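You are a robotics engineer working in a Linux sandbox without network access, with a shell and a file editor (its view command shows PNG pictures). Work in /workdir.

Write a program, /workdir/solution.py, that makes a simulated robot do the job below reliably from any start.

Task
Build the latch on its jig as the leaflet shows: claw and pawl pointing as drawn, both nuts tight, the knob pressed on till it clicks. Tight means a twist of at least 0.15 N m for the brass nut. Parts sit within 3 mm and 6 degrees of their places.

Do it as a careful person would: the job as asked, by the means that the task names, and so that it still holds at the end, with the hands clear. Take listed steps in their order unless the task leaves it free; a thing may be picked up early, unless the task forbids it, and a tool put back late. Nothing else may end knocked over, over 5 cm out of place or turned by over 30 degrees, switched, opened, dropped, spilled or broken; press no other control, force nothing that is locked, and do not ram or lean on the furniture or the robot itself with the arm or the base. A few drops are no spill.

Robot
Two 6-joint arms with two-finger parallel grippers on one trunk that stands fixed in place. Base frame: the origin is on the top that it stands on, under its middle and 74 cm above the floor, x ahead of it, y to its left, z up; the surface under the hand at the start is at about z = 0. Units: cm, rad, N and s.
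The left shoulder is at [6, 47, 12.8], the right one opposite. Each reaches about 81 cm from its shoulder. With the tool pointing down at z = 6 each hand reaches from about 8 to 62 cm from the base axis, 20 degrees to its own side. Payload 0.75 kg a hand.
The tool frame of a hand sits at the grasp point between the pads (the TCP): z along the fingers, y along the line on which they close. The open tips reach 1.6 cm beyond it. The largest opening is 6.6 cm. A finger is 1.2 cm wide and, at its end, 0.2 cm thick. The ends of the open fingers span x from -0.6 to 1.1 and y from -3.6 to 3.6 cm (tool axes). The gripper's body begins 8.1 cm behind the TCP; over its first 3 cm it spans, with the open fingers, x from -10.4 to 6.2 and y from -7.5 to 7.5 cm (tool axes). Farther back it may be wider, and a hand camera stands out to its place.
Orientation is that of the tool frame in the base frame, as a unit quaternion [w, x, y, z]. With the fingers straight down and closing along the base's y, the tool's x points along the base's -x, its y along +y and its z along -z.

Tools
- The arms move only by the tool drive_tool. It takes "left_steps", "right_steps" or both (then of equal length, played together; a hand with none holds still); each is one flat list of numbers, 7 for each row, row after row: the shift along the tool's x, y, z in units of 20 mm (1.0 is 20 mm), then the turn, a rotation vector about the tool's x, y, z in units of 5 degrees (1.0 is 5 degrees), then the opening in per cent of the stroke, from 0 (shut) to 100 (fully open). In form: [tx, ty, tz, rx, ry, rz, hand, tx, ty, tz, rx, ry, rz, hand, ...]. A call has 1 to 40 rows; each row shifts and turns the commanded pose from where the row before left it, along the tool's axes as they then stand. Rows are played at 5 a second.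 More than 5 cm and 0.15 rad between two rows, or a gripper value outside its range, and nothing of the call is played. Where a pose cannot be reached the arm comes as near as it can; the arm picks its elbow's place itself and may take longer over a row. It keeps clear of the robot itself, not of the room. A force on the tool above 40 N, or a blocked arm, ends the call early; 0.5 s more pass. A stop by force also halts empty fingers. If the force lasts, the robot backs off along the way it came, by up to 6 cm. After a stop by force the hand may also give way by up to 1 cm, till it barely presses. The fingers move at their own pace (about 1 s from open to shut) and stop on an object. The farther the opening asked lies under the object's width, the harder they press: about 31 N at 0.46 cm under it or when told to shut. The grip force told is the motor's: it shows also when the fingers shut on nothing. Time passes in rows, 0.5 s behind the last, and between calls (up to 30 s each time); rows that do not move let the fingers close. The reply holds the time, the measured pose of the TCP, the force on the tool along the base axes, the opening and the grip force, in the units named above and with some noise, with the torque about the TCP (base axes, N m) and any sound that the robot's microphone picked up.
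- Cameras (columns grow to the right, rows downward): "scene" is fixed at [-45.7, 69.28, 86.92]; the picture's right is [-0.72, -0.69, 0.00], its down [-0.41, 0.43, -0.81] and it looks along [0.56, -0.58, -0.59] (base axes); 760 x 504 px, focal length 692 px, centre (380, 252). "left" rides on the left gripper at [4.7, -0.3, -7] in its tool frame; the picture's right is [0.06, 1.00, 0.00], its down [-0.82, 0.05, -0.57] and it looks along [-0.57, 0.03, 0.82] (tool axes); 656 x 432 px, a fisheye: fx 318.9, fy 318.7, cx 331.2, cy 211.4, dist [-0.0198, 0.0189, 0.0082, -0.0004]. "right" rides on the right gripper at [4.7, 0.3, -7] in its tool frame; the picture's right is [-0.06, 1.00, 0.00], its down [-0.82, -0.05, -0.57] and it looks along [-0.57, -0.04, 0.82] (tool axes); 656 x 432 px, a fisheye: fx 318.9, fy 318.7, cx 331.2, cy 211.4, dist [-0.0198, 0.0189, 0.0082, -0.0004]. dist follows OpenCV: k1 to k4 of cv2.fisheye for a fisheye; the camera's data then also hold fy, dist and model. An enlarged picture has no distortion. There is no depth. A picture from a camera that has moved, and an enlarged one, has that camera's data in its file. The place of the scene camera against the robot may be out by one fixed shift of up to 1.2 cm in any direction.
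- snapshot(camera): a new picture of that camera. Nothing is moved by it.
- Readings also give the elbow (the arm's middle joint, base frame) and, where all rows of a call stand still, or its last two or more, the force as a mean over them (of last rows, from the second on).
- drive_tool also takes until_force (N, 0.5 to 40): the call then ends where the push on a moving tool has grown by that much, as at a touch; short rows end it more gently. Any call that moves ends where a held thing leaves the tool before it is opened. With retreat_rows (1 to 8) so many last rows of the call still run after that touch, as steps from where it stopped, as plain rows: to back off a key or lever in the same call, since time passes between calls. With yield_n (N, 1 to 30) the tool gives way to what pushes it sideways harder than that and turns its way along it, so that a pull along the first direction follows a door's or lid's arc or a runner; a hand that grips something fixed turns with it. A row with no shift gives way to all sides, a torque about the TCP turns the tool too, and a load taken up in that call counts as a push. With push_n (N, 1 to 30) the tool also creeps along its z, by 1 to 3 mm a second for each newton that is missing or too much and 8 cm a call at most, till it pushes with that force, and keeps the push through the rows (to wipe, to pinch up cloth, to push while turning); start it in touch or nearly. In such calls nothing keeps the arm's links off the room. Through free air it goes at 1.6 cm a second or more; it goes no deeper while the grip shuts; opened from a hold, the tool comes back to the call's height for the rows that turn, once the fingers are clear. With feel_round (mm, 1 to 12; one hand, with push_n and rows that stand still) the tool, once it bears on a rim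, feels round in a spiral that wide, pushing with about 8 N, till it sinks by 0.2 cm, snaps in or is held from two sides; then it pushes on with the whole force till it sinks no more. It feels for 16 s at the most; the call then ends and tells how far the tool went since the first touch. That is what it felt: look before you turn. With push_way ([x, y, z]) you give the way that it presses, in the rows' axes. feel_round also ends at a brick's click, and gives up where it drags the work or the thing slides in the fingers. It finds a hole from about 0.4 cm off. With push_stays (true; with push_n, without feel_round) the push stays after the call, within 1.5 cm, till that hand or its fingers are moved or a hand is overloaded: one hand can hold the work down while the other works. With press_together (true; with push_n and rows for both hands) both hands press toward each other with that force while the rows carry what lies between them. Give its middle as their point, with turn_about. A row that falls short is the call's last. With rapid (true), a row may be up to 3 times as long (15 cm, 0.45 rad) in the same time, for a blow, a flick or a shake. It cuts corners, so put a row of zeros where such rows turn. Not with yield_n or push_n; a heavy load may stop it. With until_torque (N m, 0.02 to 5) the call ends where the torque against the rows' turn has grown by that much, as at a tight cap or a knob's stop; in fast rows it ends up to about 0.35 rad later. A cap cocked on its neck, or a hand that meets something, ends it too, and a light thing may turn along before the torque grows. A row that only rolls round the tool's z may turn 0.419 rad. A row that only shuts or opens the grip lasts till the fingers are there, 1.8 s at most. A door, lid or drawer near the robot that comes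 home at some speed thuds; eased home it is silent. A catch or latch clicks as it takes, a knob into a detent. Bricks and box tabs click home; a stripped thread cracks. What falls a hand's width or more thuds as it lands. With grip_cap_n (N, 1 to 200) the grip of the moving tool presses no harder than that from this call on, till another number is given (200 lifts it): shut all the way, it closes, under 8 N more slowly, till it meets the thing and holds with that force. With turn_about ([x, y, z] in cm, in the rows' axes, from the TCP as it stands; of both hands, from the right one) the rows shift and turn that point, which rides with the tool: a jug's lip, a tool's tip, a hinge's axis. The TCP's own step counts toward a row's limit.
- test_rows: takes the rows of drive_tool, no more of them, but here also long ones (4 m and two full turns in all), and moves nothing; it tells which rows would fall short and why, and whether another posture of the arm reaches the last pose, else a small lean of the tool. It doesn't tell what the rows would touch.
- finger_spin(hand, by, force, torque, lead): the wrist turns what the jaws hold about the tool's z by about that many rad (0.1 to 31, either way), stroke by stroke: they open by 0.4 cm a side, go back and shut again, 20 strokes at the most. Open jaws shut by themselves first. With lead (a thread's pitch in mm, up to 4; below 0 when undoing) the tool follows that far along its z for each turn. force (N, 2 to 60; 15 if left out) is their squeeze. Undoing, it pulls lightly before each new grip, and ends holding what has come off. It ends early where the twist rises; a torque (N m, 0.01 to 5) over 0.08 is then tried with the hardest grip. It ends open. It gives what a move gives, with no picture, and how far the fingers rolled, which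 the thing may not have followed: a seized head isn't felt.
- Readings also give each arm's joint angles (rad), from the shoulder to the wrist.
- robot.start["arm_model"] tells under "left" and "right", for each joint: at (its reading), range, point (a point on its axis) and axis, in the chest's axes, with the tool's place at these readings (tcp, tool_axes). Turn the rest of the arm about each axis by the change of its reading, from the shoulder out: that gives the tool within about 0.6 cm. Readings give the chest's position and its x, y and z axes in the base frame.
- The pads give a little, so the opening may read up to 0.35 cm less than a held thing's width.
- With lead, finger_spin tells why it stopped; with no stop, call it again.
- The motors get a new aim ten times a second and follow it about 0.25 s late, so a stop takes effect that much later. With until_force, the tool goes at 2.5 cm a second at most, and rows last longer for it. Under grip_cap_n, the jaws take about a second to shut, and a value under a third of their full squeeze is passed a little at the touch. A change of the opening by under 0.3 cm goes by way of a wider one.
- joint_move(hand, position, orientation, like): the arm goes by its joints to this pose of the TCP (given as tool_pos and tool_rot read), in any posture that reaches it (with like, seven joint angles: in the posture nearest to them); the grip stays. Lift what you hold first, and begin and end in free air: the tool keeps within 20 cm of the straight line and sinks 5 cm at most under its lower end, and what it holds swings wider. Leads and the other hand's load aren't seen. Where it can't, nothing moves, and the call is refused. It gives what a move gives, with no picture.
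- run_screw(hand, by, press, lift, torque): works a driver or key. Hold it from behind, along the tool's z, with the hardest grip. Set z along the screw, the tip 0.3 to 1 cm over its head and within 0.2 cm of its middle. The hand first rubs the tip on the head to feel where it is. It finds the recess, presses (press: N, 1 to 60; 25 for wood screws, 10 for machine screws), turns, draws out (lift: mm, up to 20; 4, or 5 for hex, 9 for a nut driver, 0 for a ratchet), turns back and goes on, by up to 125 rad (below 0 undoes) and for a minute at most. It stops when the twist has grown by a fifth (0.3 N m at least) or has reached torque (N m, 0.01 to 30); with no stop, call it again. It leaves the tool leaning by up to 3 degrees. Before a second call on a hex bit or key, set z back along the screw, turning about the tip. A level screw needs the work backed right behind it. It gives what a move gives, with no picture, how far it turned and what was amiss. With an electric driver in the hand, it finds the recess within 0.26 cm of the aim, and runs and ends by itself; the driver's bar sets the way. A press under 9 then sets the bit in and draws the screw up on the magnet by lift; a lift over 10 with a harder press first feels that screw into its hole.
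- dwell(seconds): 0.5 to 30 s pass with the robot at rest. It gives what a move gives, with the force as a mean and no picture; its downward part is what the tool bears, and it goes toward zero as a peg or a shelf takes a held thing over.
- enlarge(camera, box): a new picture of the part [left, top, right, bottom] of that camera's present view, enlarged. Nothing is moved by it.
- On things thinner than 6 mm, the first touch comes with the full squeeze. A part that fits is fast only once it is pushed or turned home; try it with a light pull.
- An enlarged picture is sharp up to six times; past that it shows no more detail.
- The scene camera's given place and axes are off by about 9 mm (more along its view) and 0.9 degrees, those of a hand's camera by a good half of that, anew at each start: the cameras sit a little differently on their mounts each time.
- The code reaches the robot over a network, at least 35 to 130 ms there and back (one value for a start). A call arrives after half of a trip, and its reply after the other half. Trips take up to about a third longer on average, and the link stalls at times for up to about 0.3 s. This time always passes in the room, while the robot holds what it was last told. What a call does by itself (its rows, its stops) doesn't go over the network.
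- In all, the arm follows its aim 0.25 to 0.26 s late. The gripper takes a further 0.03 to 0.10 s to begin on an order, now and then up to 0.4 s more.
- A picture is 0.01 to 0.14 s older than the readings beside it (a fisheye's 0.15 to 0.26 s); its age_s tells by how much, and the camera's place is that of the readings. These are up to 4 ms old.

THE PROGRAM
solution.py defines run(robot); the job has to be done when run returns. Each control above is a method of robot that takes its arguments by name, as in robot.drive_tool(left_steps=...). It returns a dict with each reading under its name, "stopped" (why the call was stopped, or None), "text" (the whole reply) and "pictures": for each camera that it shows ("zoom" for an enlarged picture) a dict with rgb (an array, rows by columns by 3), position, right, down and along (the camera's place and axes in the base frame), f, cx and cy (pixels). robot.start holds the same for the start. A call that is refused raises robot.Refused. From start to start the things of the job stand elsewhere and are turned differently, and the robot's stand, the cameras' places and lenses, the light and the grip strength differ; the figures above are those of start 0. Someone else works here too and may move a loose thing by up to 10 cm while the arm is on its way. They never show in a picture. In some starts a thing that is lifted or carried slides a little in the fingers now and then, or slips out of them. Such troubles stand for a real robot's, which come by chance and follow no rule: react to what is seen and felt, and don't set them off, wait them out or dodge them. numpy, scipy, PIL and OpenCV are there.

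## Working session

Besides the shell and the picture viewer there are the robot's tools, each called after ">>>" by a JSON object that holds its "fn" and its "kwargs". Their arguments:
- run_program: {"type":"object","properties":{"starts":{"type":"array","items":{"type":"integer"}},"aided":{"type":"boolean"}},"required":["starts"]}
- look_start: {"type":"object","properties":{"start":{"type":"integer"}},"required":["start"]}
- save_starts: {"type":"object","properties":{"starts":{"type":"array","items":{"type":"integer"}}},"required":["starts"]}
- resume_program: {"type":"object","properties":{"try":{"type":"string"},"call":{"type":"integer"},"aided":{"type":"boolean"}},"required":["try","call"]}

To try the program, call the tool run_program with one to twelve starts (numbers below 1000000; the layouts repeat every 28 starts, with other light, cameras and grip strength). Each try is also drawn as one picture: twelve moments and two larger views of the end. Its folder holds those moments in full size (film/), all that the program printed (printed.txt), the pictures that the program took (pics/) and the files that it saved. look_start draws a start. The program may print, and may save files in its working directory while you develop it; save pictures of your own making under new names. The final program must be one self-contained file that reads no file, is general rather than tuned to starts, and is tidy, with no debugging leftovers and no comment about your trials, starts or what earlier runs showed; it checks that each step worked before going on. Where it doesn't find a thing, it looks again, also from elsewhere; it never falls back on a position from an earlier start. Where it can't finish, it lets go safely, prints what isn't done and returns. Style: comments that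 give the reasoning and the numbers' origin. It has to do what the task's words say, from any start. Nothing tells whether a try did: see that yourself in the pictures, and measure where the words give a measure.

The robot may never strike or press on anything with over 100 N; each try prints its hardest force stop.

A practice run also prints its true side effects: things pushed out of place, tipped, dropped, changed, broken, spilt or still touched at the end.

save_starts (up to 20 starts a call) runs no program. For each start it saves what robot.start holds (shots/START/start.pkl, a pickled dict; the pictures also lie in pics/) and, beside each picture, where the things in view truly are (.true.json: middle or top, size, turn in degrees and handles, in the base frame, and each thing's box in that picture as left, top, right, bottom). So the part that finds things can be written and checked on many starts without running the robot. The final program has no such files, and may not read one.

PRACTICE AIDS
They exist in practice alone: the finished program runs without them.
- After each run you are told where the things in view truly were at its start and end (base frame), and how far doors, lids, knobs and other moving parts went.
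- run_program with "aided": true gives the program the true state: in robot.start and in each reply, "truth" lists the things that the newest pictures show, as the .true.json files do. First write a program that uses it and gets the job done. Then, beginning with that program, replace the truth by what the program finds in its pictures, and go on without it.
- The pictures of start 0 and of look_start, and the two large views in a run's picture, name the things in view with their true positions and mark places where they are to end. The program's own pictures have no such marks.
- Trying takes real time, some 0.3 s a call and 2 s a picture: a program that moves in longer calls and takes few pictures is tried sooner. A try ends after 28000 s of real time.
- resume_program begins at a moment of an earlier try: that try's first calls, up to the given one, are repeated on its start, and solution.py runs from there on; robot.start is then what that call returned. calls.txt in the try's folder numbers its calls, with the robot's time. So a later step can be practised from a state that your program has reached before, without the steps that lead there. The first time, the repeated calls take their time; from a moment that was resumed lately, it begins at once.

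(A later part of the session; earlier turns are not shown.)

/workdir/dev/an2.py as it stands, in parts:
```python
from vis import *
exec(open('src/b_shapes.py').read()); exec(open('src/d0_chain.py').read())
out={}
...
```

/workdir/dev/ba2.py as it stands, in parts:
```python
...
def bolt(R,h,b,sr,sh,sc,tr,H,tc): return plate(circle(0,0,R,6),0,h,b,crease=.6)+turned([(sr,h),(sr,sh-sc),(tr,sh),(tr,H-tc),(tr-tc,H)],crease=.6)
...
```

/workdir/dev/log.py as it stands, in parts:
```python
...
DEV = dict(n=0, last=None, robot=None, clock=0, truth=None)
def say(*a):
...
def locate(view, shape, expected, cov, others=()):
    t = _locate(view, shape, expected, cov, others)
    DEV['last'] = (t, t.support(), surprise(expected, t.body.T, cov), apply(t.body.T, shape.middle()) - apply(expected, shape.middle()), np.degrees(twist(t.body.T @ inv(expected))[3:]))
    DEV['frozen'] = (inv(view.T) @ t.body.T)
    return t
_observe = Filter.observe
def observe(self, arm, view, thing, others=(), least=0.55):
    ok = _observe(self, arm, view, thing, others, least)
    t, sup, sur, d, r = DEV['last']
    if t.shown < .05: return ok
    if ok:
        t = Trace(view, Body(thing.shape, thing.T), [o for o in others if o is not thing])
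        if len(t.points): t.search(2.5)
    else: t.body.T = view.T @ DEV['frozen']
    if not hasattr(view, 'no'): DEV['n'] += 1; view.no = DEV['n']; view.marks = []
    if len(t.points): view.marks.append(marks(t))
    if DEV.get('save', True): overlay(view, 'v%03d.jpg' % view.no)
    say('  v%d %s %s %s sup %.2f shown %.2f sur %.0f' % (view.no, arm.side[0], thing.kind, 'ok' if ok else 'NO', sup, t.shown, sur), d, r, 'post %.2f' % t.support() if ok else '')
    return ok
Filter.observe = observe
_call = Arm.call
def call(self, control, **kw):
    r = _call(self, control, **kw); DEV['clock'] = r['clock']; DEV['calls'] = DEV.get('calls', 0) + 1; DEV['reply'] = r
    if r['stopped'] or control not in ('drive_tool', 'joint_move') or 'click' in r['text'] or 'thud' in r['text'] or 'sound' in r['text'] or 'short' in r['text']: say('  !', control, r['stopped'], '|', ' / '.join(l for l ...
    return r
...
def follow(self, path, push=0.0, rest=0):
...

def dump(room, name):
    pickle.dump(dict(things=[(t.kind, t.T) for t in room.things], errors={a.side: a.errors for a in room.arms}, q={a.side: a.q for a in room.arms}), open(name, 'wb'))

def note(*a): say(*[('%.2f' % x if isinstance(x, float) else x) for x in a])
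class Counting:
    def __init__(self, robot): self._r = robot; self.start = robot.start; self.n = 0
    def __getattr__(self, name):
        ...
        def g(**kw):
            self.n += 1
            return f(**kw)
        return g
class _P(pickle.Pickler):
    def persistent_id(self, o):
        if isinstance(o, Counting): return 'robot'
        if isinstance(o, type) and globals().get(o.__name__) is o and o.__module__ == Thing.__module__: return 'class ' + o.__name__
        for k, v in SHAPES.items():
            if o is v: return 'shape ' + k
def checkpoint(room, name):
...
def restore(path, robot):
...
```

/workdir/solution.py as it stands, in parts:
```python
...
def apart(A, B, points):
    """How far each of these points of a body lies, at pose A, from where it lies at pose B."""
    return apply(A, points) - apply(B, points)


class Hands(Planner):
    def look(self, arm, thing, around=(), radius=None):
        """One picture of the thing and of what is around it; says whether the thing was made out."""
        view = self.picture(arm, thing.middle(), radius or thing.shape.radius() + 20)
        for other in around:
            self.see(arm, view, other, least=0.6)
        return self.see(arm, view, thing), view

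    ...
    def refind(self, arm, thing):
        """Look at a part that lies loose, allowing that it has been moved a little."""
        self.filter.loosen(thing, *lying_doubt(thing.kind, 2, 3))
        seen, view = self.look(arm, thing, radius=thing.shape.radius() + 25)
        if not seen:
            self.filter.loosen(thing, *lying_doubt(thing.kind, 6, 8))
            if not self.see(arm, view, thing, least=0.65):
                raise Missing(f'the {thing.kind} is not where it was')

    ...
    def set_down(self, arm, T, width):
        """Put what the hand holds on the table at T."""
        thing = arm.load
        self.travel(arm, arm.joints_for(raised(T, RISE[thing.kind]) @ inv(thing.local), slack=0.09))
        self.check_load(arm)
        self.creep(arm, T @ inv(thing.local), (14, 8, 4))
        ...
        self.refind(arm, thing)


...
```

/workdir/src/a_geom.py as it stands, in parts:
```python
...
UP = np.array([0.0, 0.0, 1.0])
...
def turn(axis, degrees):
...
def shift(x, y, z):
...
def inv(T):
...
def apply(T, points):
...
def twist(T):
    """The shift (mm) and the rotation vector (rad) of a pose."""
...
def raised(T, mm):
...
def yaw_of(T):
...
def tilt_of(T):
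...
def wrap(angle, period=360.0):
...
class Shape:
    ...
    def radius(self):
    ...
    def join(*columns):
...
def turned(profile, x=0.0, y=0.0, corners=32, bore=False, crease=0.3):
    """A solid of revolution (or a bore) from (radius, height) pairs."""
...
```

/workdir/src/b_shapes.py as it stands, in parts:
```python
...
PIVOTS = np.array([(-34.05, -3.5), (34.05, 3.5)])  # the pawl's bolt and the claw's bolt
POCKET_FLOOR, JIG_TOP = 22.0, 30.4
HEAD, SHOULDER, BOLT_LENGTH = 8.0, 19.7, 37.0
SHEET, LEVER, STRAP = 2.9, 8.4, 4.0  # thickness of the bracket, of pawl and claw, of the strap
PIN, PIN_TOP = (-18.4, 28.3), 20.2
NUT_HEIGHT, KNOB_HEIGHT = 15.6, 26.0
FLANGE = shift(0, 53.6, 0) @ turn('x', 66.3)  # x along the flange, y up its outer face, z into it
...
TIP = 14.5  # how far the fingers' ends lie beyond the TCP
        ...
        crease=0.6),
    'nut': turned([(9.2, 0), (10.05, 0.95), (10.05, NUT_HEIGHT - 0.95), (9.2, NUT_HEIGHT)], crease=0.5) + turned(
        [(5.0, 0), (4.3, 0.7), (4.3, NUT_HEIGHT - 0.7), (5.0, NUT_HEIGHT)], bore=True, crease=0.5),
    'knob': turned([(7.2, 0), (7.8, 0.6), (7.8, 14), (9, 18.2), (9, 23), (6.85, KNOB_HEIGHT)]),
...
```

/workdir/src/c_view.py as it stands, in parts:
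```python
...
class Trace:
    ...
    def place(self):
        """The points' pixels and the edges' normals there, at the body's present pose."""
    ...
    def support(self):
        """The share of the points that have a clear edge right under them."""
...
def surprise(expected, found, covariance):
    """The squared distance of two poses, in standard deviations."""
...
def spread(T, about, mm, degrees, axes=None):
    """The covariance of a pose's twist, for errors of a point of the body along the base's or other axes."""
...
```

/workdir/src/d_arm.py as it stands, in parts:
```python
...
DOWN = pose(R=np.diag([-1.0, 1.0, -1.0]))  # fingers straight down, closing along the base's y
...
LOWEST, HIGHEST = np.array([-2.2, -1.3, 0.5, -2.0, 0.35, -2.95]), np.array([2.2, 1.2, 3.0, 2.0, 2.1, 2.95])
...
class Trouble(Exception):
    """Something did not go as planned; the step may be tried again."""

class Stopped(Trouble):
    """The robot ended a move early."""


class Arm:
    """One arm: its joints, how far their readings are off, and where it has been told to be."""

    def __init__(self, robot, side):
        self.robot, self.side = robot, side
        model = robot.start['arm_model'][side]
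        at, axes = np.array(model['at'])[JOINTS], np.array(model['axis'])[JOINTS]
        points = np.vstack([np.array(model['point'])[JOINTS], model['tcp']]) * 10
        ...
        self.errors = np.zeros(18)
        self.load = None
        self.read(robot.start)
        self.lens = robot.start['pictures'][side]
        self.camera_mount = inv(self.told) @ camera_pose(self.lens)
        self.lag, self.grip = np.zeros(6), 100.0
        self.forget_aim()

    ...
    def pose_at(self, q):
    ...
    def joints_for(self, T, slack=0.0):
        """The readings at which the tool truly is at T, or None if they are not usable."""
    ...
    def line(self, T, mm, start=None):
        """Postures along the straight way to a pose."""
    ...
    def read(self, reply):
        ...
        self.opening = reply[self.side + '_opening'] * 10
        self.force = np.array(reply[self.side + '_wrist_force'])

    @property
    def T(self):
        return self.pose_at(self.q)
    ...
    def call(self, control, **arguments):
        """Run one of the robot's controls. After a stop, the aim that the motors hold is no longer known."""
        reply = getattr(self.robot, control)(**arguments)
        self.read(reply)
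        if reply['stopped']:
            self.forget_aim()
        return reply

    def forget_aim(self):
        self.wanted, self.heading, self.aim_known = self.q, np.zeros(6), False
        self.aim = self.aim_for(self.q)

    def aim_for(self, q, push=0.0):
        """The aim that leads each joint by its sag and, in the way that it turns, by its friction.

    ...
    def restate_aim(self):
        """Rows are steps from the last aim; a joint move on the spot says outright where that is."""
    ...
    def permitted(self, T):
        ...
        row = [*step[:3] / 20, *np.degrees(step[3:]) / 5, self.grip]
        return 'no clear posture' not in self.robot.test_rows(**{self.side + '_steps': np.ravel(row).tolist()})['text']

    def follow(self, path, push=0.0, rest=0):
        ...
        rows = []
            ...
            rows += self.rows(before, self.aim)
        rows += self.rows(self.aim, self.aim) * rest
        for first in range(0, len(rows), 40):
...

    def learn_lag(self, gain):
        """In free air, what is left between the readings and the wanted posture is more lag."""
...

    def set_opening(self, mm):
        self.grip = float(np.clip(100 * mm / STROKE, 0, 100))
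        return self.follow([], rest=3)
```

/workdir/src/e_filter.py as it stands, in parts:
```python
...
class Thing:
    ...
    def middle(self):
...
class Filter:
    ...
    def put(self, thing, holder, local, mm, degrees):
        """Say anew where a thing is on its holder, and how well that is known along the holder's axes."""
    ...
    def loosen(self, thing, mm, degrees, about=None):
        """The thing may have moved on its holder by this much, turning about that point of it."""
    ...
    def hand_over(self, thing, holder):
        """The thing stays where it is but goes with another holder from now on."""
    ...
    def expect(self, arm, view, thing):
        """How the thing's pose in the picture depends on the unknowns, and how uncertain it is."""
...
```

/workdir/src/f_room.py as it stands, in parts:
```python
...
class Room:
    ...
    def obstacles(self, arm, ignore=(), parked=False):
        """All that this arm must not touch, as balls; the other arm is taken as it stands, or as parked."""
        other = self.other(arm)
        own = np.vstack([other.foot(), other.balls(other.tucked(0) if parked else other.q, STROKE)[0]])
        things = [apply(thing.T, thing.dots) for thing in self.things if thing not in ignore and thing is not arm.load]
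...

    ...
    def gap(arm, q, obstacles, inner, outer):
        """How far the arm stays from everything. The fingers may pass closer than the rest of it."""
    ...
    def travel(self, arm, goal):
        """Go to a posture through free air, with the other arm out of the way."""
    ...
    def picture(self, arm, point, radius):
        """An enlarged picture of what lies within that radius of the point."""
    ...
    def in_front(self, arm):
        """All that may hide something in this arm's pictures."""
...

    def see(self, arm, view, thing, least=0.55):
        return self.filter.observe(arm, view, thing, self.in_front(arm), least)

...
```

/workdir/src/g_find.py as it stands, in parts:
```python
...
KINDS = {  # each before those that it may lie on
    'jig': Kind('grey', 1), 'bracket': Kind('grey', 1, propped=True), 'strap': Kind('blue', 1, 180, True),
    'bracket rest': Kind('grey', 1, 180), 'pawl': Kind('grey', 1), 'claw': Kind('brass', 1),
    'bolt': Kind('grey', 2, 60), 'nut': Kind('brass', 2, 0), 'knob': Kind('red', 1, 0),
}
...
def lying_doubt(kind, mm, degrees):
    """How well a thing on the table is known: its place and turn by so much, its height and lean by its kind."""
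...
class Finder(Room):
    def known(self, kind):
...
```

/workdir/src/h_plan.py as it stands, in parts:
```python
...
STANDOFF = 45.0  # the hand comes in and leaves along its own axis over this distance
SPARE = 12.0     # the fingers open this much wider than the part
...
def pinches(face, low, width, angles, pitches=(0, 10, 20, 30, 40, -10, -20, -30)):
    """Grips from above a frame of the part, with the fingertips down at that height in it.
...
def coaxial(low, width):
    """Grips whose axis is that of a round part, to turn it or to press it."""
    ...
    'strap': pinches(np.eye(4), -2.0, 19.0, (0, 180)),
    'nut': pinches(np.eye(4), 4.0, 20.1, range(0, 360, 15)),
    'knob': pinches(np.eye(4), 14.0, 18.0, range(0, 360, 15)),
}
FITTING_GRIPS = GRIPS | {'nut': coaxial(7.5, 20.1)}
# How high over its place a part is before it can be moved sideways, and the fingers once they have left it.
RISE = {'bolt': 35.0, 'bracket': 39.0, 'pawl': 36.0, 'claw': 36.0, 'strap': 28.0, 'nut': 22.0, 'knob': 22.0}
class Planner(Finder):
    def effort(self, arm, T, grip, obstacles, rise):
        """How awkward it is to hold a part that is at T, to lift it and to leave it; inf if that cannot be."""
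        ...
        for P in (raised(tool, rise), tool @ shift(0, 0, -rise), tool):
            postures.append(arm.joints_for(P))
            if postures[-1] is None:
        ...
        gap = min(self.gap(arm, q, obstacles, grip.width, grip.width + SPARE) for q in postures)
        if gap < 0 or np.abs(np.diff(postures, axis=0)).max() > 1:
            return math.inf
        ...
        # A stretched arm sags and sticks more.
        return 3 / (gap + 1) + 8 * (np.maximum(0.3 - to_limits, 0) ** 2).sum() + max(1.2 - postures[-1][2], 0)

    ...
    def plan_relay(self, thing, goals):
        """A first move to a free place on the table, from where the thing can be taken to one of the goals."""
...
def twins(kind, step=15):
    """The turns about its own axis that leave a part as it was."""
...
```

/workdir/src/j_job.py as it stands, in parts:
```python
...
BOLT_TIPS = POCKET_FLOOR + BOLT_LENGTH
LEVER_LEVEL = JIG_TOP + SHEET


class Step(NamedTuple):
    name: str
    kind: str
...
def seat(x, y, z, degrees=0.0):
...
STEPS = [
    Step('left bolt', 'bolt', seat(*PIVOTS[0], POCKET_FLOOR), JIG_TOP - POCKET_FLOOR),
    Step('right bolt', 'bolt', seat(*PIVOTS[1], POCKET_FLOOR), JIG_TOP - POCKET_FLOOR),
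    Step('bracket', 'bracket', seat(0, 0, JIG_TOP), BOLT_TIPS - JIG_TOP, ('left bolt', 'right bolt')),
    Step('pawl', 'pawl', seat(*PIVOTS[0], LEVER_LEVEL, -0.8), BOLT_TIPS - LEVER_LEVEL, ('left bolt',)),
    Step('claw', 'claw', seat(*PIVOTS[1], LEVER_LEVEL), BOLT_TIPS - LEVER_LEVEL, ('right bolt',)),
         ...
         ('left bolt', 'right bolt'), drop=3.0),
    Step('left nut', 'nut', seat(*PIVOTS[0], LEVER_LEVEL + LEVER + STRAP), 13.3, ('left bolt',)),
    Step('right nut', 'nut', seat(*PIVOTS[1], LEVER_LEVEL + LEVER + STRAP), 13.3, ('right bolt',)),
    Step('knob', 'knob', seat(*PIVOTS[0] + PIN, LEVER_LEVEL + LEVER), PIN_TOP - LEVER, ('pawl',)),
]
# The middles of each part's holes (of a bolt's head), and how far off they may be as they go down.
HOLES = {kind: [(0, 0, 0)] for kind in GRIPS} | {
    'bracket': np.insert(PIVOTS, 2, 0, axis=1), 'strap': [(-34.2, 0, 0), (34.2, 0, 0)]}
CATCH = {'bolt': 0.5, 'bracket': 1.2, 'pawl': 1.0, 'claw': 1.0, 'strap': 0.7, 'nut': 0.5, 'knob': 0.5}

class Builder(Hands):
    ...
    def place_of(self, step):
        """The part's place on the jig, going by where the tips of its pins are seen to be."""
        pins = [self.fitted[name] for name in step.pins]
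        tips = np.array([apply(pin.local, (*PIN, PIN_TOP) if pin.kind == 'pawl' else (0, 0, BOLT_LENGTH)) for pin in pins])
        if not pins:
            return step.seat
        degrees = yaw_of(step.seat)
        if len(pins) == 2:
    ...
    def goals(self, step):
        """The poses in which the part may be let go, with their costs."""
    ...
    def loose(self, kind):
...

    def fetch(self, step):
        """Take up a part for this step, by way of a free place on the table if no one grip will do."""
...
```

```bash
cd /workdir; cp -r src old/src_1820; python3 - <<'E'
import re
def sub(path, old, new):
    s=open(path).read(); assert s.count(old)==1,(path,old,s.count(old)); open(path,'w').write(s.replace(old,new))
sub('src/b_shapes.py','NUT_HEIGHT, KNOB_HEIGHT = 15.6, 26.0','NUT_HEIGHT, KNOB_HEIGHT = 15.9, 26.0')
sub('src/b_shapes.py','''turned([(9.2, 0), (10.05, 0.95), (10.05, NUT_HEIGHT - 0.95), (9.2, NUT_HEIGHT)], crease=0.5) + turned(
        [(5.0, 0), (4.3, 0.7), (4.3, NUT_HEIGHT - 0.7), (5.0, NUT_HEIGHT)], bore=True, crease=0.5),''',
'''turned([(9.4, 0), (10.25, 1), (10.25, NUT_HEIGHT - 1), (9.4, NUT_HEIGHT)], crease=0.5) + turned(
        [(5.1, 0), (4.4, 0.7), (4.4, NUT_HEIGHT - 0.7), (5.1, NUT_HEIGHT)], bore=True, crease=0.5),''')
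sub('src/e_filter.py','''    def observe(self, arm, view, thing, others=(), least=0.55):
        """Find the thing in the picture. If enough of its edges are there, learn from it and say True."""
        others = [other for other in others if other is not thing]
        J, S = self.expect(arm, view, thing)
        trace = locate(view, thing.shape, thing.T, S, others)
''','''    def observe(self, arm, view, thing, others=(), least=0.55, stray=None):
        """Find the thing in the picture. If enough of its edges are there, learn from it and say True.

        It may have strayed by so much (mm, degrees), and has if that fits clearly better.
        """
        others = [other for other in others if other is not thing]
        J, S = self.expect(arm, view, thing)
        trace = locate(view, thing.shape, thing.T, S, others)
        if stray and (trace.support() < 0.9 or surprise(thing.T, trace.body.T, S) > 16):
            wide = S + spread(thing.local, thing.shape.middle(), *stray)
            moved = locate(view, thing.shape, thing.T, wide, others)
            if moved.support() > max(least, trace.support() + 0.04 * (surprise(thing.T, trace.body.T, S) < 16)):
                note('STRAYED', thing.kind, trace.support(), moved.support())
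                self.loosen(thing, *stray)
                trace, S = moved, wide
''')
sub('src/d_arm.py','''class Stopped(Trouble):
    """The robot ended a move early."""
''','''class Stopped(Trouble):
    """The robot ended a move early."""


class Missing(Trouble):
    """A part is not where it was believed to be."""

    def __init__(self, thing):
        super().__init__(f'the {thing.kind} is lost from sight')
        self.thing = thing
''')
sub('src/d_arm.py','''        self.force = np.array(reply[self.side + '_wrist_force'])
''','''        self.force = np.array(reply[self.side + '_wrist_force'])
        self.torque = np.array(reply[self.side + '_torque'])
        self.clicked |= 'click' in reply['text']
''')
sub('src/d_arm.py','''        self.load = None
        self.read(robot.start)''','''        self.load, self.clicked = None, False
        self.read(robot.start)''')
sub('src/d_arm.py','''        reply = getattr(self.robot, control)(**arguments)
        self.read(reply)
        if reply['stopped']:
            self.forget_aim()
        return reply
''','''        try:
            reply = getattr(self.robot, control)(**arguments)
        except self.robot.Refused as refusal:
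            self.forget_aim()
            raise Trouble(str(refusal)) from refusal
        self.read(reply)
        if reply['stopped']:
            self.forget_aim()
        if self.load and self.opening < 1:
            raise Missing(self.load)
        return reply
''')
s=open('src/d_arm.py').read()
a=s.index("        rows += self.rows(self.aim, self.aim) * rest"); b=s.index("    def learn_lag")
s=s[:a]+'''        self.play(rows, rest)

    def roll(self, to, step=0.4, rest=0, **stops):
        """Turn the last joint alone; rows that do no more than that may be this long (rad)."""
        if not self.aim_known:
            self.restate_aim()
        change = (to - self.wanted[5]) * np.eye(6)[5]
        count = int(abs(change[5]) / step) + 1
        self.wanted, self.aim = self.wanted + change, self.aim + change
        self.play([[0, 0, 0, 0, 0, self.sign[5] * np.degrees(change[5]) / 5 / count, self.grip]] * count, rest, **stops)

    def play(self, rows, rest, **stops):
        rows = rows + [[0, 0, 0, 0, 0, 0, self.grip]] * rest
        for first in range(0, len(rows), 40):
            steps = {self.side + '_steps': np.ravel(rows[first:first + 40]).tolist()}
            reply = self.call('drive_tool', **steps, **stops)
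            if reply['stopped']:
                raise Stopped(reply['stopped'])
            if 'out of reach' in reply['text']:
                self.forget_aim()
                raise Trouble(f'the {self.side} arm fell short')

'''+s[b:]
s=s.replace("        return self.follow([], rest=3)","        self.follow([], rest=3)")
s=s.replace('''        return 'no clear posture' not in self.robot.test_rows(**{self.side + '_steps': np.ravel(row).tolist()})['text']
''','''        key = tuple(np.round(q / 0.02))
        if key not in self.verdicts:
            self.verdicts[key] = self.robot.test_rows(**{self.side + '_steps': np.ravel(row).tolist()})['text']
        return 'no clear posture' not in self.verdicts[key]
''')
s=s.replace("        self.lag, self.grip = np.zeros(6), 100.0\n","        self.lag, self.grip, self.verdicts = np.zeros(6), 100.0, {}\n")
open('src/d_arm.py','w').write(s)
sub('src/f_room.py','''    def see(self, arm, view, thing, least=0.55):
        return self.filter.observe(arm, view, thing, self.in_front(arm), least)''','''    def see(self, arm, view, thing, least=0.55, stray=None):
        return self.filter.observe(arm, view, thing, self.in_front(arm), least, stray)''')
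sub('src/f_room.py','''        other = self.other(arm)
        if np.abs(other.wanted''','''        if goal is None:
            raise Trouble(f'the {arm.side} hand cannot reach that far')
        other = self.other(arm)
        if np.abs(other.wanted''')
sub('src/h_plan.py',"""    'nut': pinches(np.eye(4), 4.0, 20.1, range(0, 360, 15)),""","""    'nut': pinches(np.eye(4), 3.0, 20.5, range(0, 360, 15)),""")
sub('src/h_plan.py',"coaxial(7.5, 20.1)}","coaxial(2.5, 20.5)}")
E
cat > src/i_hands.py <<'E'


# ----------------------------------------------------------------------------------------------
# Taking parts up and setting them down.
# ----------------------------------------------------------------------------------------------
FINGERTIPS = [(3.8, y, TIP) for y in (-15, 15)]
SLIDE = (4, 1, 7), (4, 12, 4)  # how a part can stray between the pads (mm and degrees, in the tool's axes)


def apart(A, B, points):
    """How far each of these points of a body lies, at pose A, from where it lies at pose B."""
    return apply(A, points) - apply(B, points)


class Hands(Planner):
    def look(self, arm, thing, around=(), stray=None):
        """One picture of the thing and of what is around it; says whether the thing was made out."""
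        view = self.picture(arm, thing.middle(), max(thing.shape.radius() + 25, 75 * bool(around)))
        for other in around:
            self.see(arm, view, other, least=0.6)
        return self.see(arm, view, thing, least=0.6, stray=stray)

    @staticmethod
    def creep(arm, T, distances, away=UP):
        """Near a pose by way of these distances from it, correcting the aim at each; False if held back.

        Friction swallows a small step back, but joints that keep turning one way follow any correction.
        """
        for mm in distances:
            arm.follow(arm.line(shift(*mm * away) @ T, 4), rest=1)
            note('creep', mm, apart(arm.T, shift(*mm * away) @ T, FINGERTIPS).mean(0))
            if apart(arm.T, shift(*mm * away) @ T, FINGERTIPS).mean(0) @ away > 3.5 and arm.force @ away > 6:
                return False
            arm.learn_lag(0.5)
        return True

    def refind(self, arm, thing):
        """Look at a part that lies loose, allowing that it has been moved a little."""
        self.filter.loosen(thing, *lying_doubt(thing.kind, 2, 3))
        if not self.look(arm, thing, stray=lying_doubt(thing.kind, 6, 8)):
            raise Missing(thing)

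    def take_hold(self, thing, arm, grip):
        before = thing.T
        self.travel(arm, arm.joints_for(thing.T @ grip.T @ shift(0, 0, -STANDOFF), slack=0.05))
        arm.set_opening(grip.width + SPARE)
        self.refind(arm, thing)
        note('refound', np.abs(apart(thing.T @ grip.T, before @ grip.T, FINGERTIPS)).max())
        if self.effort(arm, thing.T, grip, self.obstacles(arm, ignore=[thing]), STANDOFF, least=-1.5) == math.inf:
            raise Trouble(f'the {thing.kind} needs another grip')
        away = -(thing.T @ grip.T)[:3, 2]
        # The last look is from just over the part, so that the arm's errors have no way left to change.
        self.creep(arm, thing.T @ grip.T, (28, 20), away)
        self.filter.loosen(thing, 0.2, 0.3)
        if not self.look(arm, thing, stray=lying_doubt(thing.kind, 4, 6)):
            raise Missing(thing)
        if not self.creep(arm, thing.T @ grip.T, (13, 8, 4), away):
            raise Trouble(f'the fingers are held back over the {thing.kind}')
        arm.follow(arm.line(thing.T @ grip.T, 2), rest=1)
        arm.set_opening(0)
        note('grip', thing.kind, arm.opening, grip.width, twist(inv(thing.T @ grip.T) @ arm.T))
        if not max(grip.width - 4, 1) < arm.opening < grip.width + 3:
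            arm.set_opening(grip.width + SPARE)
            raise Trouble(f'the fingers did not close well on the {thing.kind}')
        self.filter.hand_over(thing, arm)
        arm.load = thing
        self.filter.loosen(thing, (0.4, 1.0, 0.4), 2.0)

    def pick(self, thing, arm, grip):
        self.take_hold(thing, arm, grip)
        arm.follow(arm.line(raised(arm.T, STANDOFF), 6), rest=2)
        self.check_load(arm)

    def check_load(self, arm, around=(), touched=False):
        """See how the part sits in the fingers. It may slide at any time, and a touch swings it between the pads."""
        thing = arm.load
        before = thing.local
        pinch = apply(inv(thing.local), (3.8, 0, TIP - 3))
        self.filter.loosen(thing, 0.5 if touched else 0.15, (0.5, 4.0 if touched else 0.7, 0.5), pinch)
        seen = self.look(arm, thing, around, SLIDE) or self.look(arm, thing, stray=1.8 * np.array(SLIDE))
        note('load', thing.kind, arm.opening, apart(thing.local, before, thing.shape.middle()), np.degrees(twist(thing.local @ inv(before))[3:]))
        if not seen:
            raise Trouble(f'the {thing.kind} cannot be made out in the hand')

    def let_go(self, arm, holder, spare=SPARE):
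        thing, arm.load = arm.load, None
        self.filter.hand_over(thing, holder)
        arm.set_opening(arm.opening + 1 + spare)

    @staticmethod
    def back_out(arm, mm):
        arm.follow(arm.line(arm.T @ shift(0, 0, -mm), 6), rest=2)

    def set_down(self, arm, T):
        """Put what the hand holds on the table at T."""
        thing = arm.load
        self.travel(arm, arm.joints_for(raised(T, RISE[thing.kind]) @ inv(thing.local), slack=0.09))
        self.check_load(arm)
        if self.creep(arm, T @ inv(thing.local), (14, 8, 4)):
            arm.follow(arm.line(raised(T, -0.5) @ inv(thing.local), 2), rest=2)
        self.let_go(arm, None)
        self.filter.put(thing, None, T, *lying_doubt(thing.kind, 3, 4))
        self.back_out(arm, RISE[thing.kind])
        self.refind(arm, thing)
E
python3 - <<'E'
def sub(path, old, new):
    s=open(path).read(); assert s.count(old)==1,(path,old,s.count(old)); open(path,'w').write(s.replace(old,new))
p='/workdir/src/h_plan.py'
sub(p,"def effort(self, arm, T, grip, obstacles, rise):","def effort(self, arm, T, grip, obstacles, rise, least=0.0):")
sub(p,"            postures.append(arm.joints_for(P))","            postures.append(arm.joints_for(P, slack=-least / 30))")
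sub(p,"if gap < 0 or","if gap < least or")
sub(p,"return 3 / (gap + 1)","return 3 / (gap - least + 1)")
p='/workdir/src/j_job.py'
s=open(p).read()
s=s[:s.index("    def fetch(self, step):")]
s=s.replace("""LEVER_LEVEL = JIG_TOP + SHEET
""","""LEVER_LEVEL = JIG_TOP + SHEET
NUT_LEVEL = LEVER_LEVEL + LEVER + STRAP
THREAD = 7.6  # a nut slips over the bolt's end down to this height over its seat; six turns do the rest
TIGHT = 0.15  # N m
""")
s=s.replace("""    Step('left nut', 'nut', seat(*PIVOTS[0], LEVER_LEVEL + LEVER + STRAP), 13.3, ('left bolt',)),
    Step('right nut', 'nut', seat(*PIVOTS[1], LEVER_LEVEL + LEVER + STRAP), 13.3, ('right bolt',)),
    Step('knob', 'knob', seat(*PIVOTS[0] + PIN, LEVER_LEVEL + LEVER), PIN_TOP - LEVER, ('pawl',)),
""","""    Step('left nut', 'nut', seat(*PIVOTS[0], NUT_LEVEL), BOLT_TIPS - NUT_LEVEL, ('left bolt',), drop=THREAD),
    Step('right nut', 'nut', seat(*PIVOTS[1], NUT_LEVEL), BOLT_TIPS - NUT_LEVEL, ('right bolt',), drop=THREAD),
    Step('knob', 'knob', seat(*PIVOTS[0] + PIN, LEVER_LEVEL + LEVER), PIN_TOP - LEVER, ('pawl',)),
""")
s=s.replace("CATCH = {'bolt': 0.5, 'bracket': 1.2, 'pawl': 1.0, 'claw': 1.0, 'strap': 0.7, 'nut': 0.5, 'knob': 0.5}","CATCH = {'bolt': 0.5, 'bracket': 1.4, 'pawl': 1.3, 'claw': 1.3, 'strap': 1.0, 'nut': 1.0, 'knob': 0.6}")
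s=s.replace("        pins = [self.fitted[name] for name in step.pins]\n        tips = np.array([apply(pin.local, (*PIN, PIN_TOP) if pin.kind == 'pawl' else (0, 0, BOLT_LENGTH)) for pin in pins])\n        if not pins:\n            return step.seat\n",
"        pins = [self.fitted.get(name) for name in step.pins]\n        if not pins or None in pins:\n            return step.seat\n        tips = np.array([apply(pin.local, (*PIN, PIN_TOP) if pin.kind == 'pawl' else (0, 0, BOLT_LENGTH))\n                         for pin in pins])\n")
s+='''    def relay(self, thing, step):
        """Move a part to a free place on the table, from where it can be fitted."""
        plan = self.plan_relay(thing, self.goals(step))
        if not plan:
            raise Trouble(f'no grip is free for the {step.kind}')
        note('RELAY', step.name, plan.arm.side, plan.cost, plan.grip.cost, plan.goal[:3, 3])
        self.pick(thing, plan.arm, plan.grip)
        self.set_down(plan.arm, plan.goal)

    def fetch(self, step):
        """Take up a part for this step, by way of a free place on the table if no one grip will do."""
        for _ in range(3):
            things = self.loose(step.kind)
            plans = [(self.plan(thing, thing.T, self.goals(step), FITTING_GRIPS[step.kind]), thing) for thing in things]
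            direct = [pair for pair in plans if pair[0]]
            if direct:
                plan, thing = min(direct, key=lambda pair: pair[0].cost)
                note('PLAN', step.name, plan.arm.side, plan.cost, plan.grip.cost, tilt_of(plan.goal))
                self.pick(thing, plan.arm, plan.grip)
                return plan
            self.relay(things[0], step)
        raise Trouble(f'no grip suits the {step.kind}')

    def heights(self, thing, step):
        """How far each of the part's holes is over its place."""
        return apply(inv(self.jig.T) @ thing.T, HOLES[step.kind])[:, 2] - step.seat[2, 3]

    @staticmethod
    def lower(arm, tool, entry):
        """Go down to the tool's pose, in short steps past the entry; stop and ease off if the part is held back."""
        first = [height for height in entry - np.array([0, 2, 4.5, 7.5]) if height > 1]
        for height in first + list(np.linspace(first[-1], 0, math.ceil(first[-1] / 6) + 1)[1:]):
            arm.follow(arm.line(raised(tool, height), 2), rest=1)
            behind = apart(arm.T, raised(tool, height), FINGERTIPS)[:, 2].mean()
            note('down', height, apart(arm.T, raised(tool, height), FINGERTIPS).mean(0), arm.force)
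            if behind > 3:
                return arm.follow(arm.line(raised(tool, height + behind), 4), rest=1)
            if height < entry - 4:
                arm.learn_lag(0.3)

    def insert(self, step, plan):
        """Put the held part into its pocket or over its pins.

        The joints stick and slip by about as much as the fit allows, so this is tried till it goes in.
        The part is lifted for each new try: dragged over the rim, it would swing in the fingers.
        """
        arm, thing = plan.arm, plan.arm.load
        variant = inv(self.jig.T @ self.place_of(step)) @ plan.goal
        entry = step.entry - variant[2, 3]
        around = [self.jig] + [self.fitted[name] for name in step.pins]

        def tool(height=0.0):
            return raised(self.jig.T @ self.place_of(step) @ variant, height) @ inv(thing.local)

        def lined_up(catch):
            for mm in (5, 3.5, 2.5, 1.5):
                if not self.creep(arm, tool(entry), [mm]):
                    return False
                miss = apart(arm.T @ thing.local, tool() @ thing.local, HOLES[step.kind])[:, :2]
                note('miss', np.linalg.norm(miss, axis=1))
                if mm < 3 and np.linalg.norm(miss, axis=1).max() < catch:
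                    return True
            return False

        self.travel(arm, arm.joints_for(tool(entry + 14), slack=0.09))
        self.check_load(arm, around)
        for attempt in range(16):
            self.creep(arm, tool(entry), (9.5, 7))
            self.check_load(arm, around)
            if lined_up(CATCH[step.kind] + 0.15 * attempt):
                self.lower(arm, tool(), entry)
                self.check_load(arm, [self.jig], touched=True)
                note('heights', self.heights(thing, step))
                if self.heights(thing, step).max() < step.entry - 3.5:
                    return
            arm.follow(arm.line(tool(entry + 12), 5))
        raise Trouble(f'the {step.name} does not go in')

    def settle(self, step, thing):
        """From now on expect the part on the jig, in its place."""
        angle = min(twins(step.kind), key=lambda a: abs(wrap(yaw_of(thing.local) - yaw_of(step.seat) - a)))
        self.filter.put(thing, self.jig, self.place_of(step) @ turn('z', angle), (1, 1, 1.5), (2, 2, 3))

    def inspect(self, arm, step, thing):
        """Look whether the part lies flat in its place."""
        if not self.look(arm, thing, [self.jig], stray=((3, 3, 7), (8, 8, 10))):
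            raise Missing(thing)
        aside = apart(thing.local, step.seat, np.mean(HOLES[step.kind], axis=0))[:2]
        note('INSPECT', step.name, aside, self.heights(thing, step), tilt_of(thing.local), wrap(yaw_of(thing.local) - yaw_of(step.seat), KINDS[step.kind].period or 1e-9))
        return np.abs(self.heights(thing, step)).max() < 2.2 and np.linalg.norm(aside) < 3 and tilt_of(thing.local) < 5

    # --- The nuts

    def free_roll(self, arm, nut):
        """Between which angles of the last joint the open hand can turn round the nut."""
        obstacles, ends = self.obstacles(arm, ignore=[nut, self.fitted['strap']] + self.known('bolt')), []
        for limit in (-2.75, 2.55):  # short of the joint's range, which leaves room for the last tightening
            angles = np.linspace(arm.wanted[5], limit, 20)
            free = [self.gap(arm, np.r_[arm.wanted[:5], angle], obstacles, 19, 29) > 0 for angle in angles[1:]]
            ends.append(angles[(free + [False]).index(False)])
        return ends

    @staticmethod
    def tighten(arm):
        """Turn on in small steps; returns the largest twist (N m) that the nut has borne."""
        most = 0.0
        for _ in range(10):
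            arm.roll(min(arm.wanted[5] + 0.04, HIGHEST[5]), step=0.021, rest=2)
            most = max(most, -arm.torque @ arm.T[:3, 2])
            note('tighten', arm.torque, arm.force, arm.q[5])
            if most > 2.3 * TIGHT:
                break
        return most - 0.08  # the wrist's own friction is in the reading

    def screw_on(self, step, arm):
        """Run the nut down stroke by stroke. The wrist alone turns, so the hand stays over the bolt."""
        nut = arm.load
        low, high = self.free_roll(arm, nut)
        note('ROLL', low, high, arm.wanted[5])
        arm.follow(arm.line(raised(arm.pose_at(arm.wanted), -1), 1))  # a light press lets the thread take
        turned_by = 0.0
        while turned_by < 70 and high - low > 1:
            start, twisted = arm.q[5], 0.0
            try:
                arm.roll(high, until_torque=TIGHT + 0.05)
            except Stopped:
                twisted = self.tighten(arm)
            turned_by += arm.q[5] - start
            note('stroke', turned_by, twisted, arm.torque, arm.force, arm.opening)
            if arm.load:
                self.let_go(arm, self.jig, spare=9)
            else:
                arm.set_opening(29)
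            if twisted > TIGHT:
                return
            arm.roll(low)
            # The fingertips keep 8 mm over the strap, which clears the bracket's hook.
            axis = self.jig.T @ self.place_of(step) @ shift(0, 0, 8 + TIP)
            self.creep(arm, axis @ turn('z', yaw_of(inv(axis) @ arm.T @ DOWN)) @ DOWN, [0])
            arm.set_opening(0)
            if not 16 < arm.opening < 23:
                arm.set_opening(29)
                raise Missing(nut)
        raise Trouble(f'the {step.name} does not get tight')

    def fit(self, step):
        plan = self.fetch(step)
        arm, thing = plan.arm, plan.arm.load
        self.insert(step, plan)
        note('before release', twist(inv(self.jig.T @ step.seat) @ thing.T) * [1, 1, 1, 57.3, 57.3, 57.3])
        if step.kind == 'nut':
            self.screw_on(step, arm)
        else:
            self.let_go(arm, self.jig)
        self.settle(step, thing)
        self.back_out(arm, RISE[step.kind])
        if not self.inspect(arm, step, thing):
            raise Trouble(f'the {step.name} does not sit right')
        self.fitted[step.name] = thing
'''
open(p,'w').write(s)
# dev
p='/workdir/dev/log.py'
sub(p,"def observe(self, arm, view, thing, others=(), least=0.55):\n    ok = _observe(self, arm, view, thing, others, least)\n    t, sup, sur, d, r = DEV['last']",
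"def observe(self, arm, view, thing, others=(), least=0.55, stray=None):\n    DEV['all'] = []\n    ok = _observe(self, arm, view, thing, others, least, stray)\n    t, sup, sur, d, r, DEV['frozen'] = DEV['all'][-1 if DEV.pop('strayed', 0) or not ok else 0]; DEV['all'] = []")
sub(p,"""    DEV['last'] = (t, t.support(), surprise(expected, t.body.T, cov), apply(t.body.T, shape.middle()) - apply(expected, shape.middle()), np.degrees(twist(t.body.T @ inv(expected))[3:]))
    DEV['frozen'] = (inv(view.T) @ t.body.T)
""","""    DEV.setdefault('all', []).append((t, t.support(), surprise(expected, t.body.T, cov), apply(t.body.T, shape.middle()) - apply(expected, shape.middle()), np.degrees(twist(t.body.T @ inv(expected))[3:]), inv(view.T) @ t.body.T))
""")
sub(p,"def note(*a): say(","def note(*a):\n    if a[0] == 'STRAYED': DEV['strayed'] = 1\n    say(")
sub(p,"""    r = _call(self, control, **kw); DEV['clock']""","""    r = _call(self, control, **kw); DEV['clock']""")
s=open(p).read()
a=s.index("_call = Arm.call"); b=s.index("def dump(")
s=s[:a]+s[b:]
s=s.replace("""            self.n += 1
            return f(**kw)
""","""            self.n += 1
            try: r = f(**kw)
            except Exception as e: say('  ! REFUSED', name, e); raise
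            if 'clock' in r: DEV['clock'] = r['clock']
            if 'truth' in r: DEV['truth'] = r['truth']
            if name != 'test_rows' and (r['stopped'] or any(w in r['text'] for w in ('click', 'thud', 'sound', 'short', 'crack', 'heard'))): say('  ! call', self.n, name, r['stopped'], '|', ' / '.join(l for l in r['text'].split('\\n') if not l.startswith(('left_', 'right_', 'chest', 'clock')))[:300])
            return r
""")
s=s.replace("""'post %.2f' % t.support() if ok else '')""","""'post %.2f' % t.support() if ok else '', true_of(thing))""")
s+='''NAMES = {'latch bracket': 'bracket', 'pivot bolt': 'bolt', 'forked claw': 'claw', 'latch pawl': 'pawl', 'cover strap': 'strap', 'brass nut': 'nut', 'release knob': 'knob'}
def true_of(thing):
    c = [(np.array(t['centre']) * 10 - thing.middle(), t) for t in DEV['truth'] or [] if NAMES.get(t['name']) == thing.kind]
    if not c: return ''
    d, t = min(c, key=lambda p: np.linalg.norm(p[0]))
    return '| true %s yaw %.0f tilt %.0f' % (np.round(d, 1), wrap(t['yaw'] - yaw_of(thing.T), KINDS[thing.kind].period or 1e-9), t['tilt'])
'''
open(p,'w').write(s)
E
cat > dev/exp11.py <<'E'
def run(robot):
    import traceback
    b = restore('/workdir/runs/016_start12/cp_strap.pkl', Counting(robot))
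    for a in b.arms: a.clicked, a.verdicts = False, {}
    try:
        b.fit(STEPS[7]); checkpoint(b, 'right nut')
        step = STEPS[8]
        plan = b.fetch(step); arm, thing = plan.arm, plan.arm.load
        checkpoint(b, 'knob held')
        b.insert(step, plan)
        for push in (0, 5, 10, 15, 20, 25):
            arm.follow([arm.wanted], push=push, rest=2)
            note('push', push, arm.force, b.heights(thing, step), arm.clicked)
            if arm.clicked: break
        b.check_load(arm, [b.jig], touched=True); note(b.heights(thing, step))
        arm.follow([arm.wanted], rest=2)
        b.let_go(arm, b.jig); b.settle(step, thing); b.back_out(arm, 25); b.inspect(arm, step, thing)
    except Exception as e:
        say(traceback.format_exc()); print(repr(e))
E
./mk.sh dev/log.py dev/exp11.py
```

```text
1897 solution.py
```

>>> {"fn": "resume_program", "kwargs": {"try": "016_start12", "call": 333, "aided": true}}

```text
start 12: the program ran to its end; ended at 760 s after 142 calls; force stops 1, the hardest at 40 N; side effects: lt knob is still touched; picture: runs/020_start12/film.png
truly, at the start (base frame, cm): latch bracket middle [30.4, 14.6, 1.1], turned -170.0 degrees; pivot bolt middle [24.2, -35.0, 1.8], turned -175.0 degrees; pivot bolt middle [21.9, -20.5, 1.8], turned 95.0 degrees; forked claw middle [12.3, -30.0, 0.4], turned 16.0 degrees; latch pawl middle [25.2, -53.5, 1.0], turned 161.0 degrees; cover strap middle [31.9, -28.5, 1.4], turned -115.0 degrees; brass nut middle [36.3, 4.7, 0.8], turned 56.0 degrees; brass nut middle [12.8, -13.4, 0.8], turned -171.0 degrees; release knob middle [18.5, -26.5, 1.3], turned -65.0 degrees; strap rest middle [31.9, -28.5, 0.6], turned -115.0 degrees; leaflet middle [57.4, -16.5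, 13.3], turned -91.0 degrees
truly, at the end (base frame, cm): latch bracket middle [33.5, -11.9, 4.1], turned -91.0 degrees; pivot bolt middle [32.6, -8.9, 4.0], turned 150.0 degrees; pivot bolt middle [33.3, -15.7, 4.0], turned -95.0 degrees; forked claw middle [31.6, -15.5, 3.7], turned -92.0 degrees; latch pawl middle [34.0, -9.9, 4.3], turned -91.0 degrees; cover strap middle [33.0, -12.3, 4.3], turned 96.0 degrees; brass nut middle [36.3, 4.7, 0.8], turned 56.0 degrees; brass nut middle [33.3, -15.7, 5.3], turned -161.0 degrees; release knob middle [35.5, -7.1, 5.4], turned -67.0 degrees; bracket rest middle [21.8, 9.9, 0.6], turned -89.0 degrees; leaflet middle [57.4, -16.5, 13.3], turned -91.0 degrees; strap rest middle [31.9, -28.5, 0.6], turned -115.0 degrees
Stopped('stopped in row 3 (right hand): the force on the tool passed its limit at 40 N (the readings are from after the stop); the commanded pose is now the measured one')
```

```bash
cd /workdir; grep -vE "creep|miss| jig " runs/020_start12/log.txt | cut -c1-200
```

```text
    0 PLAN right nut right 0.52 0.00 0.09
  569   v1 r nut ok sup 0.90 shown 1.00 sur 0 [-0.19 -0.62  0.71] [-0.06 -0.01  0.  ] post 0.89 | true [-0.1  0.1  0. ] yaw -0 tilt 0
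  569 refound 0.33
  572   v2 r nut ok sup 0.93 shown 1.00 sur 1 [-0.21 -0.17  0.58] [-0.13 -0.06  0.01] post 0.92 | true [ 0.   0.1 -0. ] yaw 0 tilt 0
  579 grip nut 20.30 20.50 [-0.11  0.01  0.88  0.   -0.   -0.  ]
  582   v3 r nut ok sup 0.94 shown 0.96 sur 0 [-0.15 -0.09  0.14] [ 0.07 -0.62  0.21] post 0.94 | true [0.8 0.6 0.1] yaw -0 tilt 0
  582 load nut 20.30 [ 0.06  0.12 -0.02] [ 0.58 -0.23 -0.21]
  588   v4 r bolt NO sup 0.48 shown 0.09 sur 0 [ 0.06 -0.    0.12] [ 0.01  0.03 -0.  ]  | true [ 0.   3.5 -0.1] yaw 0 tilt 0
  588   v4 r nut ok sup 0.92 shown 0.97 sur 2 [0.18 0.1  0.43] [-0.13  0.27 -0.06] post 0.88 | true [ 0.4  3.6 -0.7] yaw -0 tilt 0
  588 load nut 20.30 [-0.14 -0.15 -0.07] [-0.29 -0.02  0.05]
  591   v5 r nut ok sup 0.93 shown 0.97 sur 5 [ 0.03 -0.47 -0.02] [ 0.34 -0.06  0.06] post 0.92 | true [ 0.8  3.3 -1.1] yaw 0 tilt 0
  591 load nut 20.30 [0.27 0.16 0.12] [ 0.21 -0.27 -0.06]
  595 down 5.68 [-0.46  0.37  0.66] [0.3 0.  2.4]
  596 down 3.68 [0.05 0.86 0.76] [0.3 0.9 1.9]
  598 down 1.18 [0.56 1.05 0.86] [0.2 0.3 1.4]
  598 down 0.00 [ 0.23  0.7  -0.13] [-1.  -0.4  2.3]
  598   v6 r nut ok sup 0.94 shown 0.94 sur 1 [-0.06  0.33  0.23] [-0.47 -0.29 -0.02] post 0.93 | true [-0.1  3.6 -1.3] yaw 0 tilt 1
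  598 load nut 20.30 [-0.34 -0.1  -0.14] [0.02 0.55 0.02]
  598 heights [7.67]
  598 before release [ -0.3    0.08   7.67  -0.65  -0.5  135.11]
  598 ROLL -2.75 2.55 -1.22
  603 stroke 3.77 0.00 [-0.05  0.07  0.  ] [0.3 0.7 1.9] 20.30
  613 stroke 9.05 0.00 [-0.03  0.09 -0.01] [ 2.   2.5 -0.9] 18.70
  624 stroke 14.32 0.00 [-0.02 -0.07  0.02] [ 0.2 -0.1  0.4] 19.90
  634 stroke 19.60 0.00 [ 0.04 -0.03  0.01] [-0.8 -1.3 -0.8] 20.40
  645 stroke 24.88 0.00 [-0.02  0.11 -0.03] [1.9 1.6 1. ] 18.80
  655 stroke 30.16 0.00 [-0.19  0.15  0.01] [0.  0.9 2.2] 19.10
  665 stroke 35.45 0.00 [-0.04  0.13 -0.01] [1.7 1.8 2.4] 20.50
  676   ! call 408 drive_tool stopped in row 10 (right hand): the torque grew by the amount asked; the commanded pose is now the measured one | right joints allow a turn about the tool's z of: [2.618,
  678 tighten [ 0.12 -0.07  0.15] [-1.4 -2.5  6.9] 0.48
  679 tighten [ 0.23 -0.04  0.16] [-2.  -3.3  6.4] 0.51
  681 tighten [ 0.22 -0.04  0.19] [-3.9 -3.7  6.7] 0.55
  682 tighten [ 0.01 -0.13  0.28] [-1.8 -2.8  7.6] 0.58
  683 tighten [ 0.05 -0.11  0.38] [-1.6 -3.   7.9] 0.61
  683 stroke 38.80 0.30 [ 0.05 -0.11  0.38] [-1.6 -3.   7.9] 19.30
  687   v7 r nut ok sup 0.89 shown 0.96 sur 1 [-0.7   0.39  1.09] [-0.39 -0.19 -0.37] post 0.89 | true [ 0.6  3.1 -1.4] yaw -0 tilt 0
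  687 INSPECT right nut [ 0.16 -0.57] [0.71] 0.48 0.00
  687 CHECKPOINT right nut call 417 wall 257 cpu 10 rss 166 MB
  687 PLAN knob right 0.48 0.00 0.09
  700   v8 r knob ok sup 0.87 shown 1.00 sur 4 [-0.04 -0.56  2.38] [ 0.12 -0.11  0.01] post 0.87 | true [ 1.3  1.  -0.1] yaw -0 tilt 0
  700 refound 0.31
  704   v9 r knob ok sup 0.89 shown 1.00 sur 3 [-0.2  -0.62  1.87] [ 0.02 -0.1   0.01] post 0.90 | true [ 1.4  1.3 -0.2] yaw -0 tilt 0
  711 grip knob 17.10 18.00 [-1.   -0.23  0.99 -0.    0.   -0.  ]
  714   v10 r knob ok sup 0.92 shown 0.91 sur 2 [-0.52 -0.67  1.16] [ 0.13 -0.13  0.09] post 0.92 | true [ 2.7  1.7 -0.9] yaw -0 tilt 0
  714 load knob 17.10 [ 0.54  0.1  -0.47] [ 0.05 -0.18 -0.21]
  714 CHECKPOINT knob held call 440 wall 285 cpu 19 rss 166 MB
  718   v11 r pawl ok sup 0.78 shown 0.25 sur 0 [-0.04  0.09 -0.03] [-0.24 -0.26  0.1 ] post 0.73 | true [-1.2  2.9 -0.4] yaw 1 tilt 0
  718   v11 r knob ok sup 0.89 shown 0.92 sur 1 [-0.1  -0.34  0.96] [-0.21  0.19  0.18] post 0.91 | true [-0.1  3.7 -0.5] yaw -0 tilt 1
  718 load knob 17.10 [ 0.06 -0.1  -0.28] [-0.07  0.35 -0.31]
  723   v12 r pawl ok sup 0.75 shown 0.21 sur 1 [ 0.03  0.02 -0.63] [-0.23 -0.03 -0.03] post 0.74 | true [-1.3  2.9 -0.2] yaw 1 tilt 0
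  723   v12 r knob ok sup 0.89 shown 0.91 sur 3 [-0.27 -0.43  0.37] [ 0.06 -0.08  0.09] post 0.90 | true [-0.1  3.7 -1.5] yaw -0 tilt 0
  723 load knob 17.10 [0.25 0.   0.05] [ 0.03 -0.08 -0.09]
  732   v13 r pawl ok sup 0.75 shown 0.23 sur 1 [-0.03 -0.04 -0.55] [-0.1  -0.03 -0.  ] post 0.74 | true [-1.3  2.9 -0.2] yaw 1 tilt 0
  732   v13 r knob ok sup 0.88 shown 0.91 sur 0 [-0.1  -0.13  0.42] [ 0.02 -0.03  0.04] post 0.91 | true [-1.1  3.8 -1.2] yaw -0 tilt 1
  732 load knob 17.10 [ 0.02  0.01 -0.06] [ 0.01 -0.03 -0.04]
  742   v14 r pawl ok sup 0.72 shown 0.23 sur 0 [-0.01  0.05  0.14] [-0.01  0.02  0.01] post 0.69 | true [-1.3  2.9 -0.1] yaw 1 tilt 0
  742   v14 r knob ok sup 0.91 shown 0.92 sur 3 [0.1  0.1  0.49] [-0.04  0.06  0.09] post 0.90 | true [-0.6  3.2 -1.8] yaw 0 tilt 0
  742 load knob 17.10 [-0.2  -0.03 -0.15] [-0.03  0.06 -0.09]
  747 down 11.80 [-0.78 -1.57 -0.34] [-4.1 -5.5 -0.2]
  748 down 9.80 [-0.68 -1.02  0.69] [-4.1 -4.3  0.7]
  749 down 7.30 [-0.46 -0.42 -0.  ] [-3.4 -3.6  0.4]
  751 down 4.30 [-0.44 -0.08 -0.73] [-0.6 -1.7  3.2]
  752   ! call 469 drive_tool None | right joints allow a turn about the tool's z of: [3.142, -2.967] / heard: snap
  752 down 0.00 [-0.5  -0.4   0.96] [-1.  -0.9 10.4]
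  752   v15 r knob ok sup 0.89 shown 0.92 sur 0 [-0.14 -0.15  0.43] [ 0.15 -0.05  0.05] post 0.90 | true [-0.5  4.  -1.8] yaw 0 tilt 1
  752 load knob 17.10 [ 0.07  0.03 -0.11] [-0.03 -0.16 -0.04]
  752 heights [1.12]
  756 push 0 [-3.8 -5.   6.5] [1.09] False
  757 push 5 [ 0.1 -0.6 19.1] [1.02] False
  758 push 10 [-1.8 -3.1 27. ] [0.84] False
  759 push 15 [-1.  -1.4 37.6] [0.63] False
  760   ! call 475 drive_tool stopped in row 3 (right hand): the force on the tool passed its limit at 40 N (the readings are from after the stop); the commanded pose is now the measured one | right j
  760 Traceback (most recent call last):
  File "solution.py", line 1890, in run
    arm.follow([arm.wanted], push=push, rest=2)
    ~~~~~~~~~~^^^^^^^^^^^^^^^^^^^^^^^^^^^^^^^^^
  File "solution.py", line 843, in follow
    self.play(rows, rest)
    ~~~~~~~~~^^^^^^^^^^^^
  File "solution.py", line 860, in play
    raise Stopped(reply['stopped'])
<run_path>.Stopped: stopped in row 3 (right hand): the force on the tool passed its limit at 40 N (the readings are from after the stop); the commanded pose is now the measured one
```

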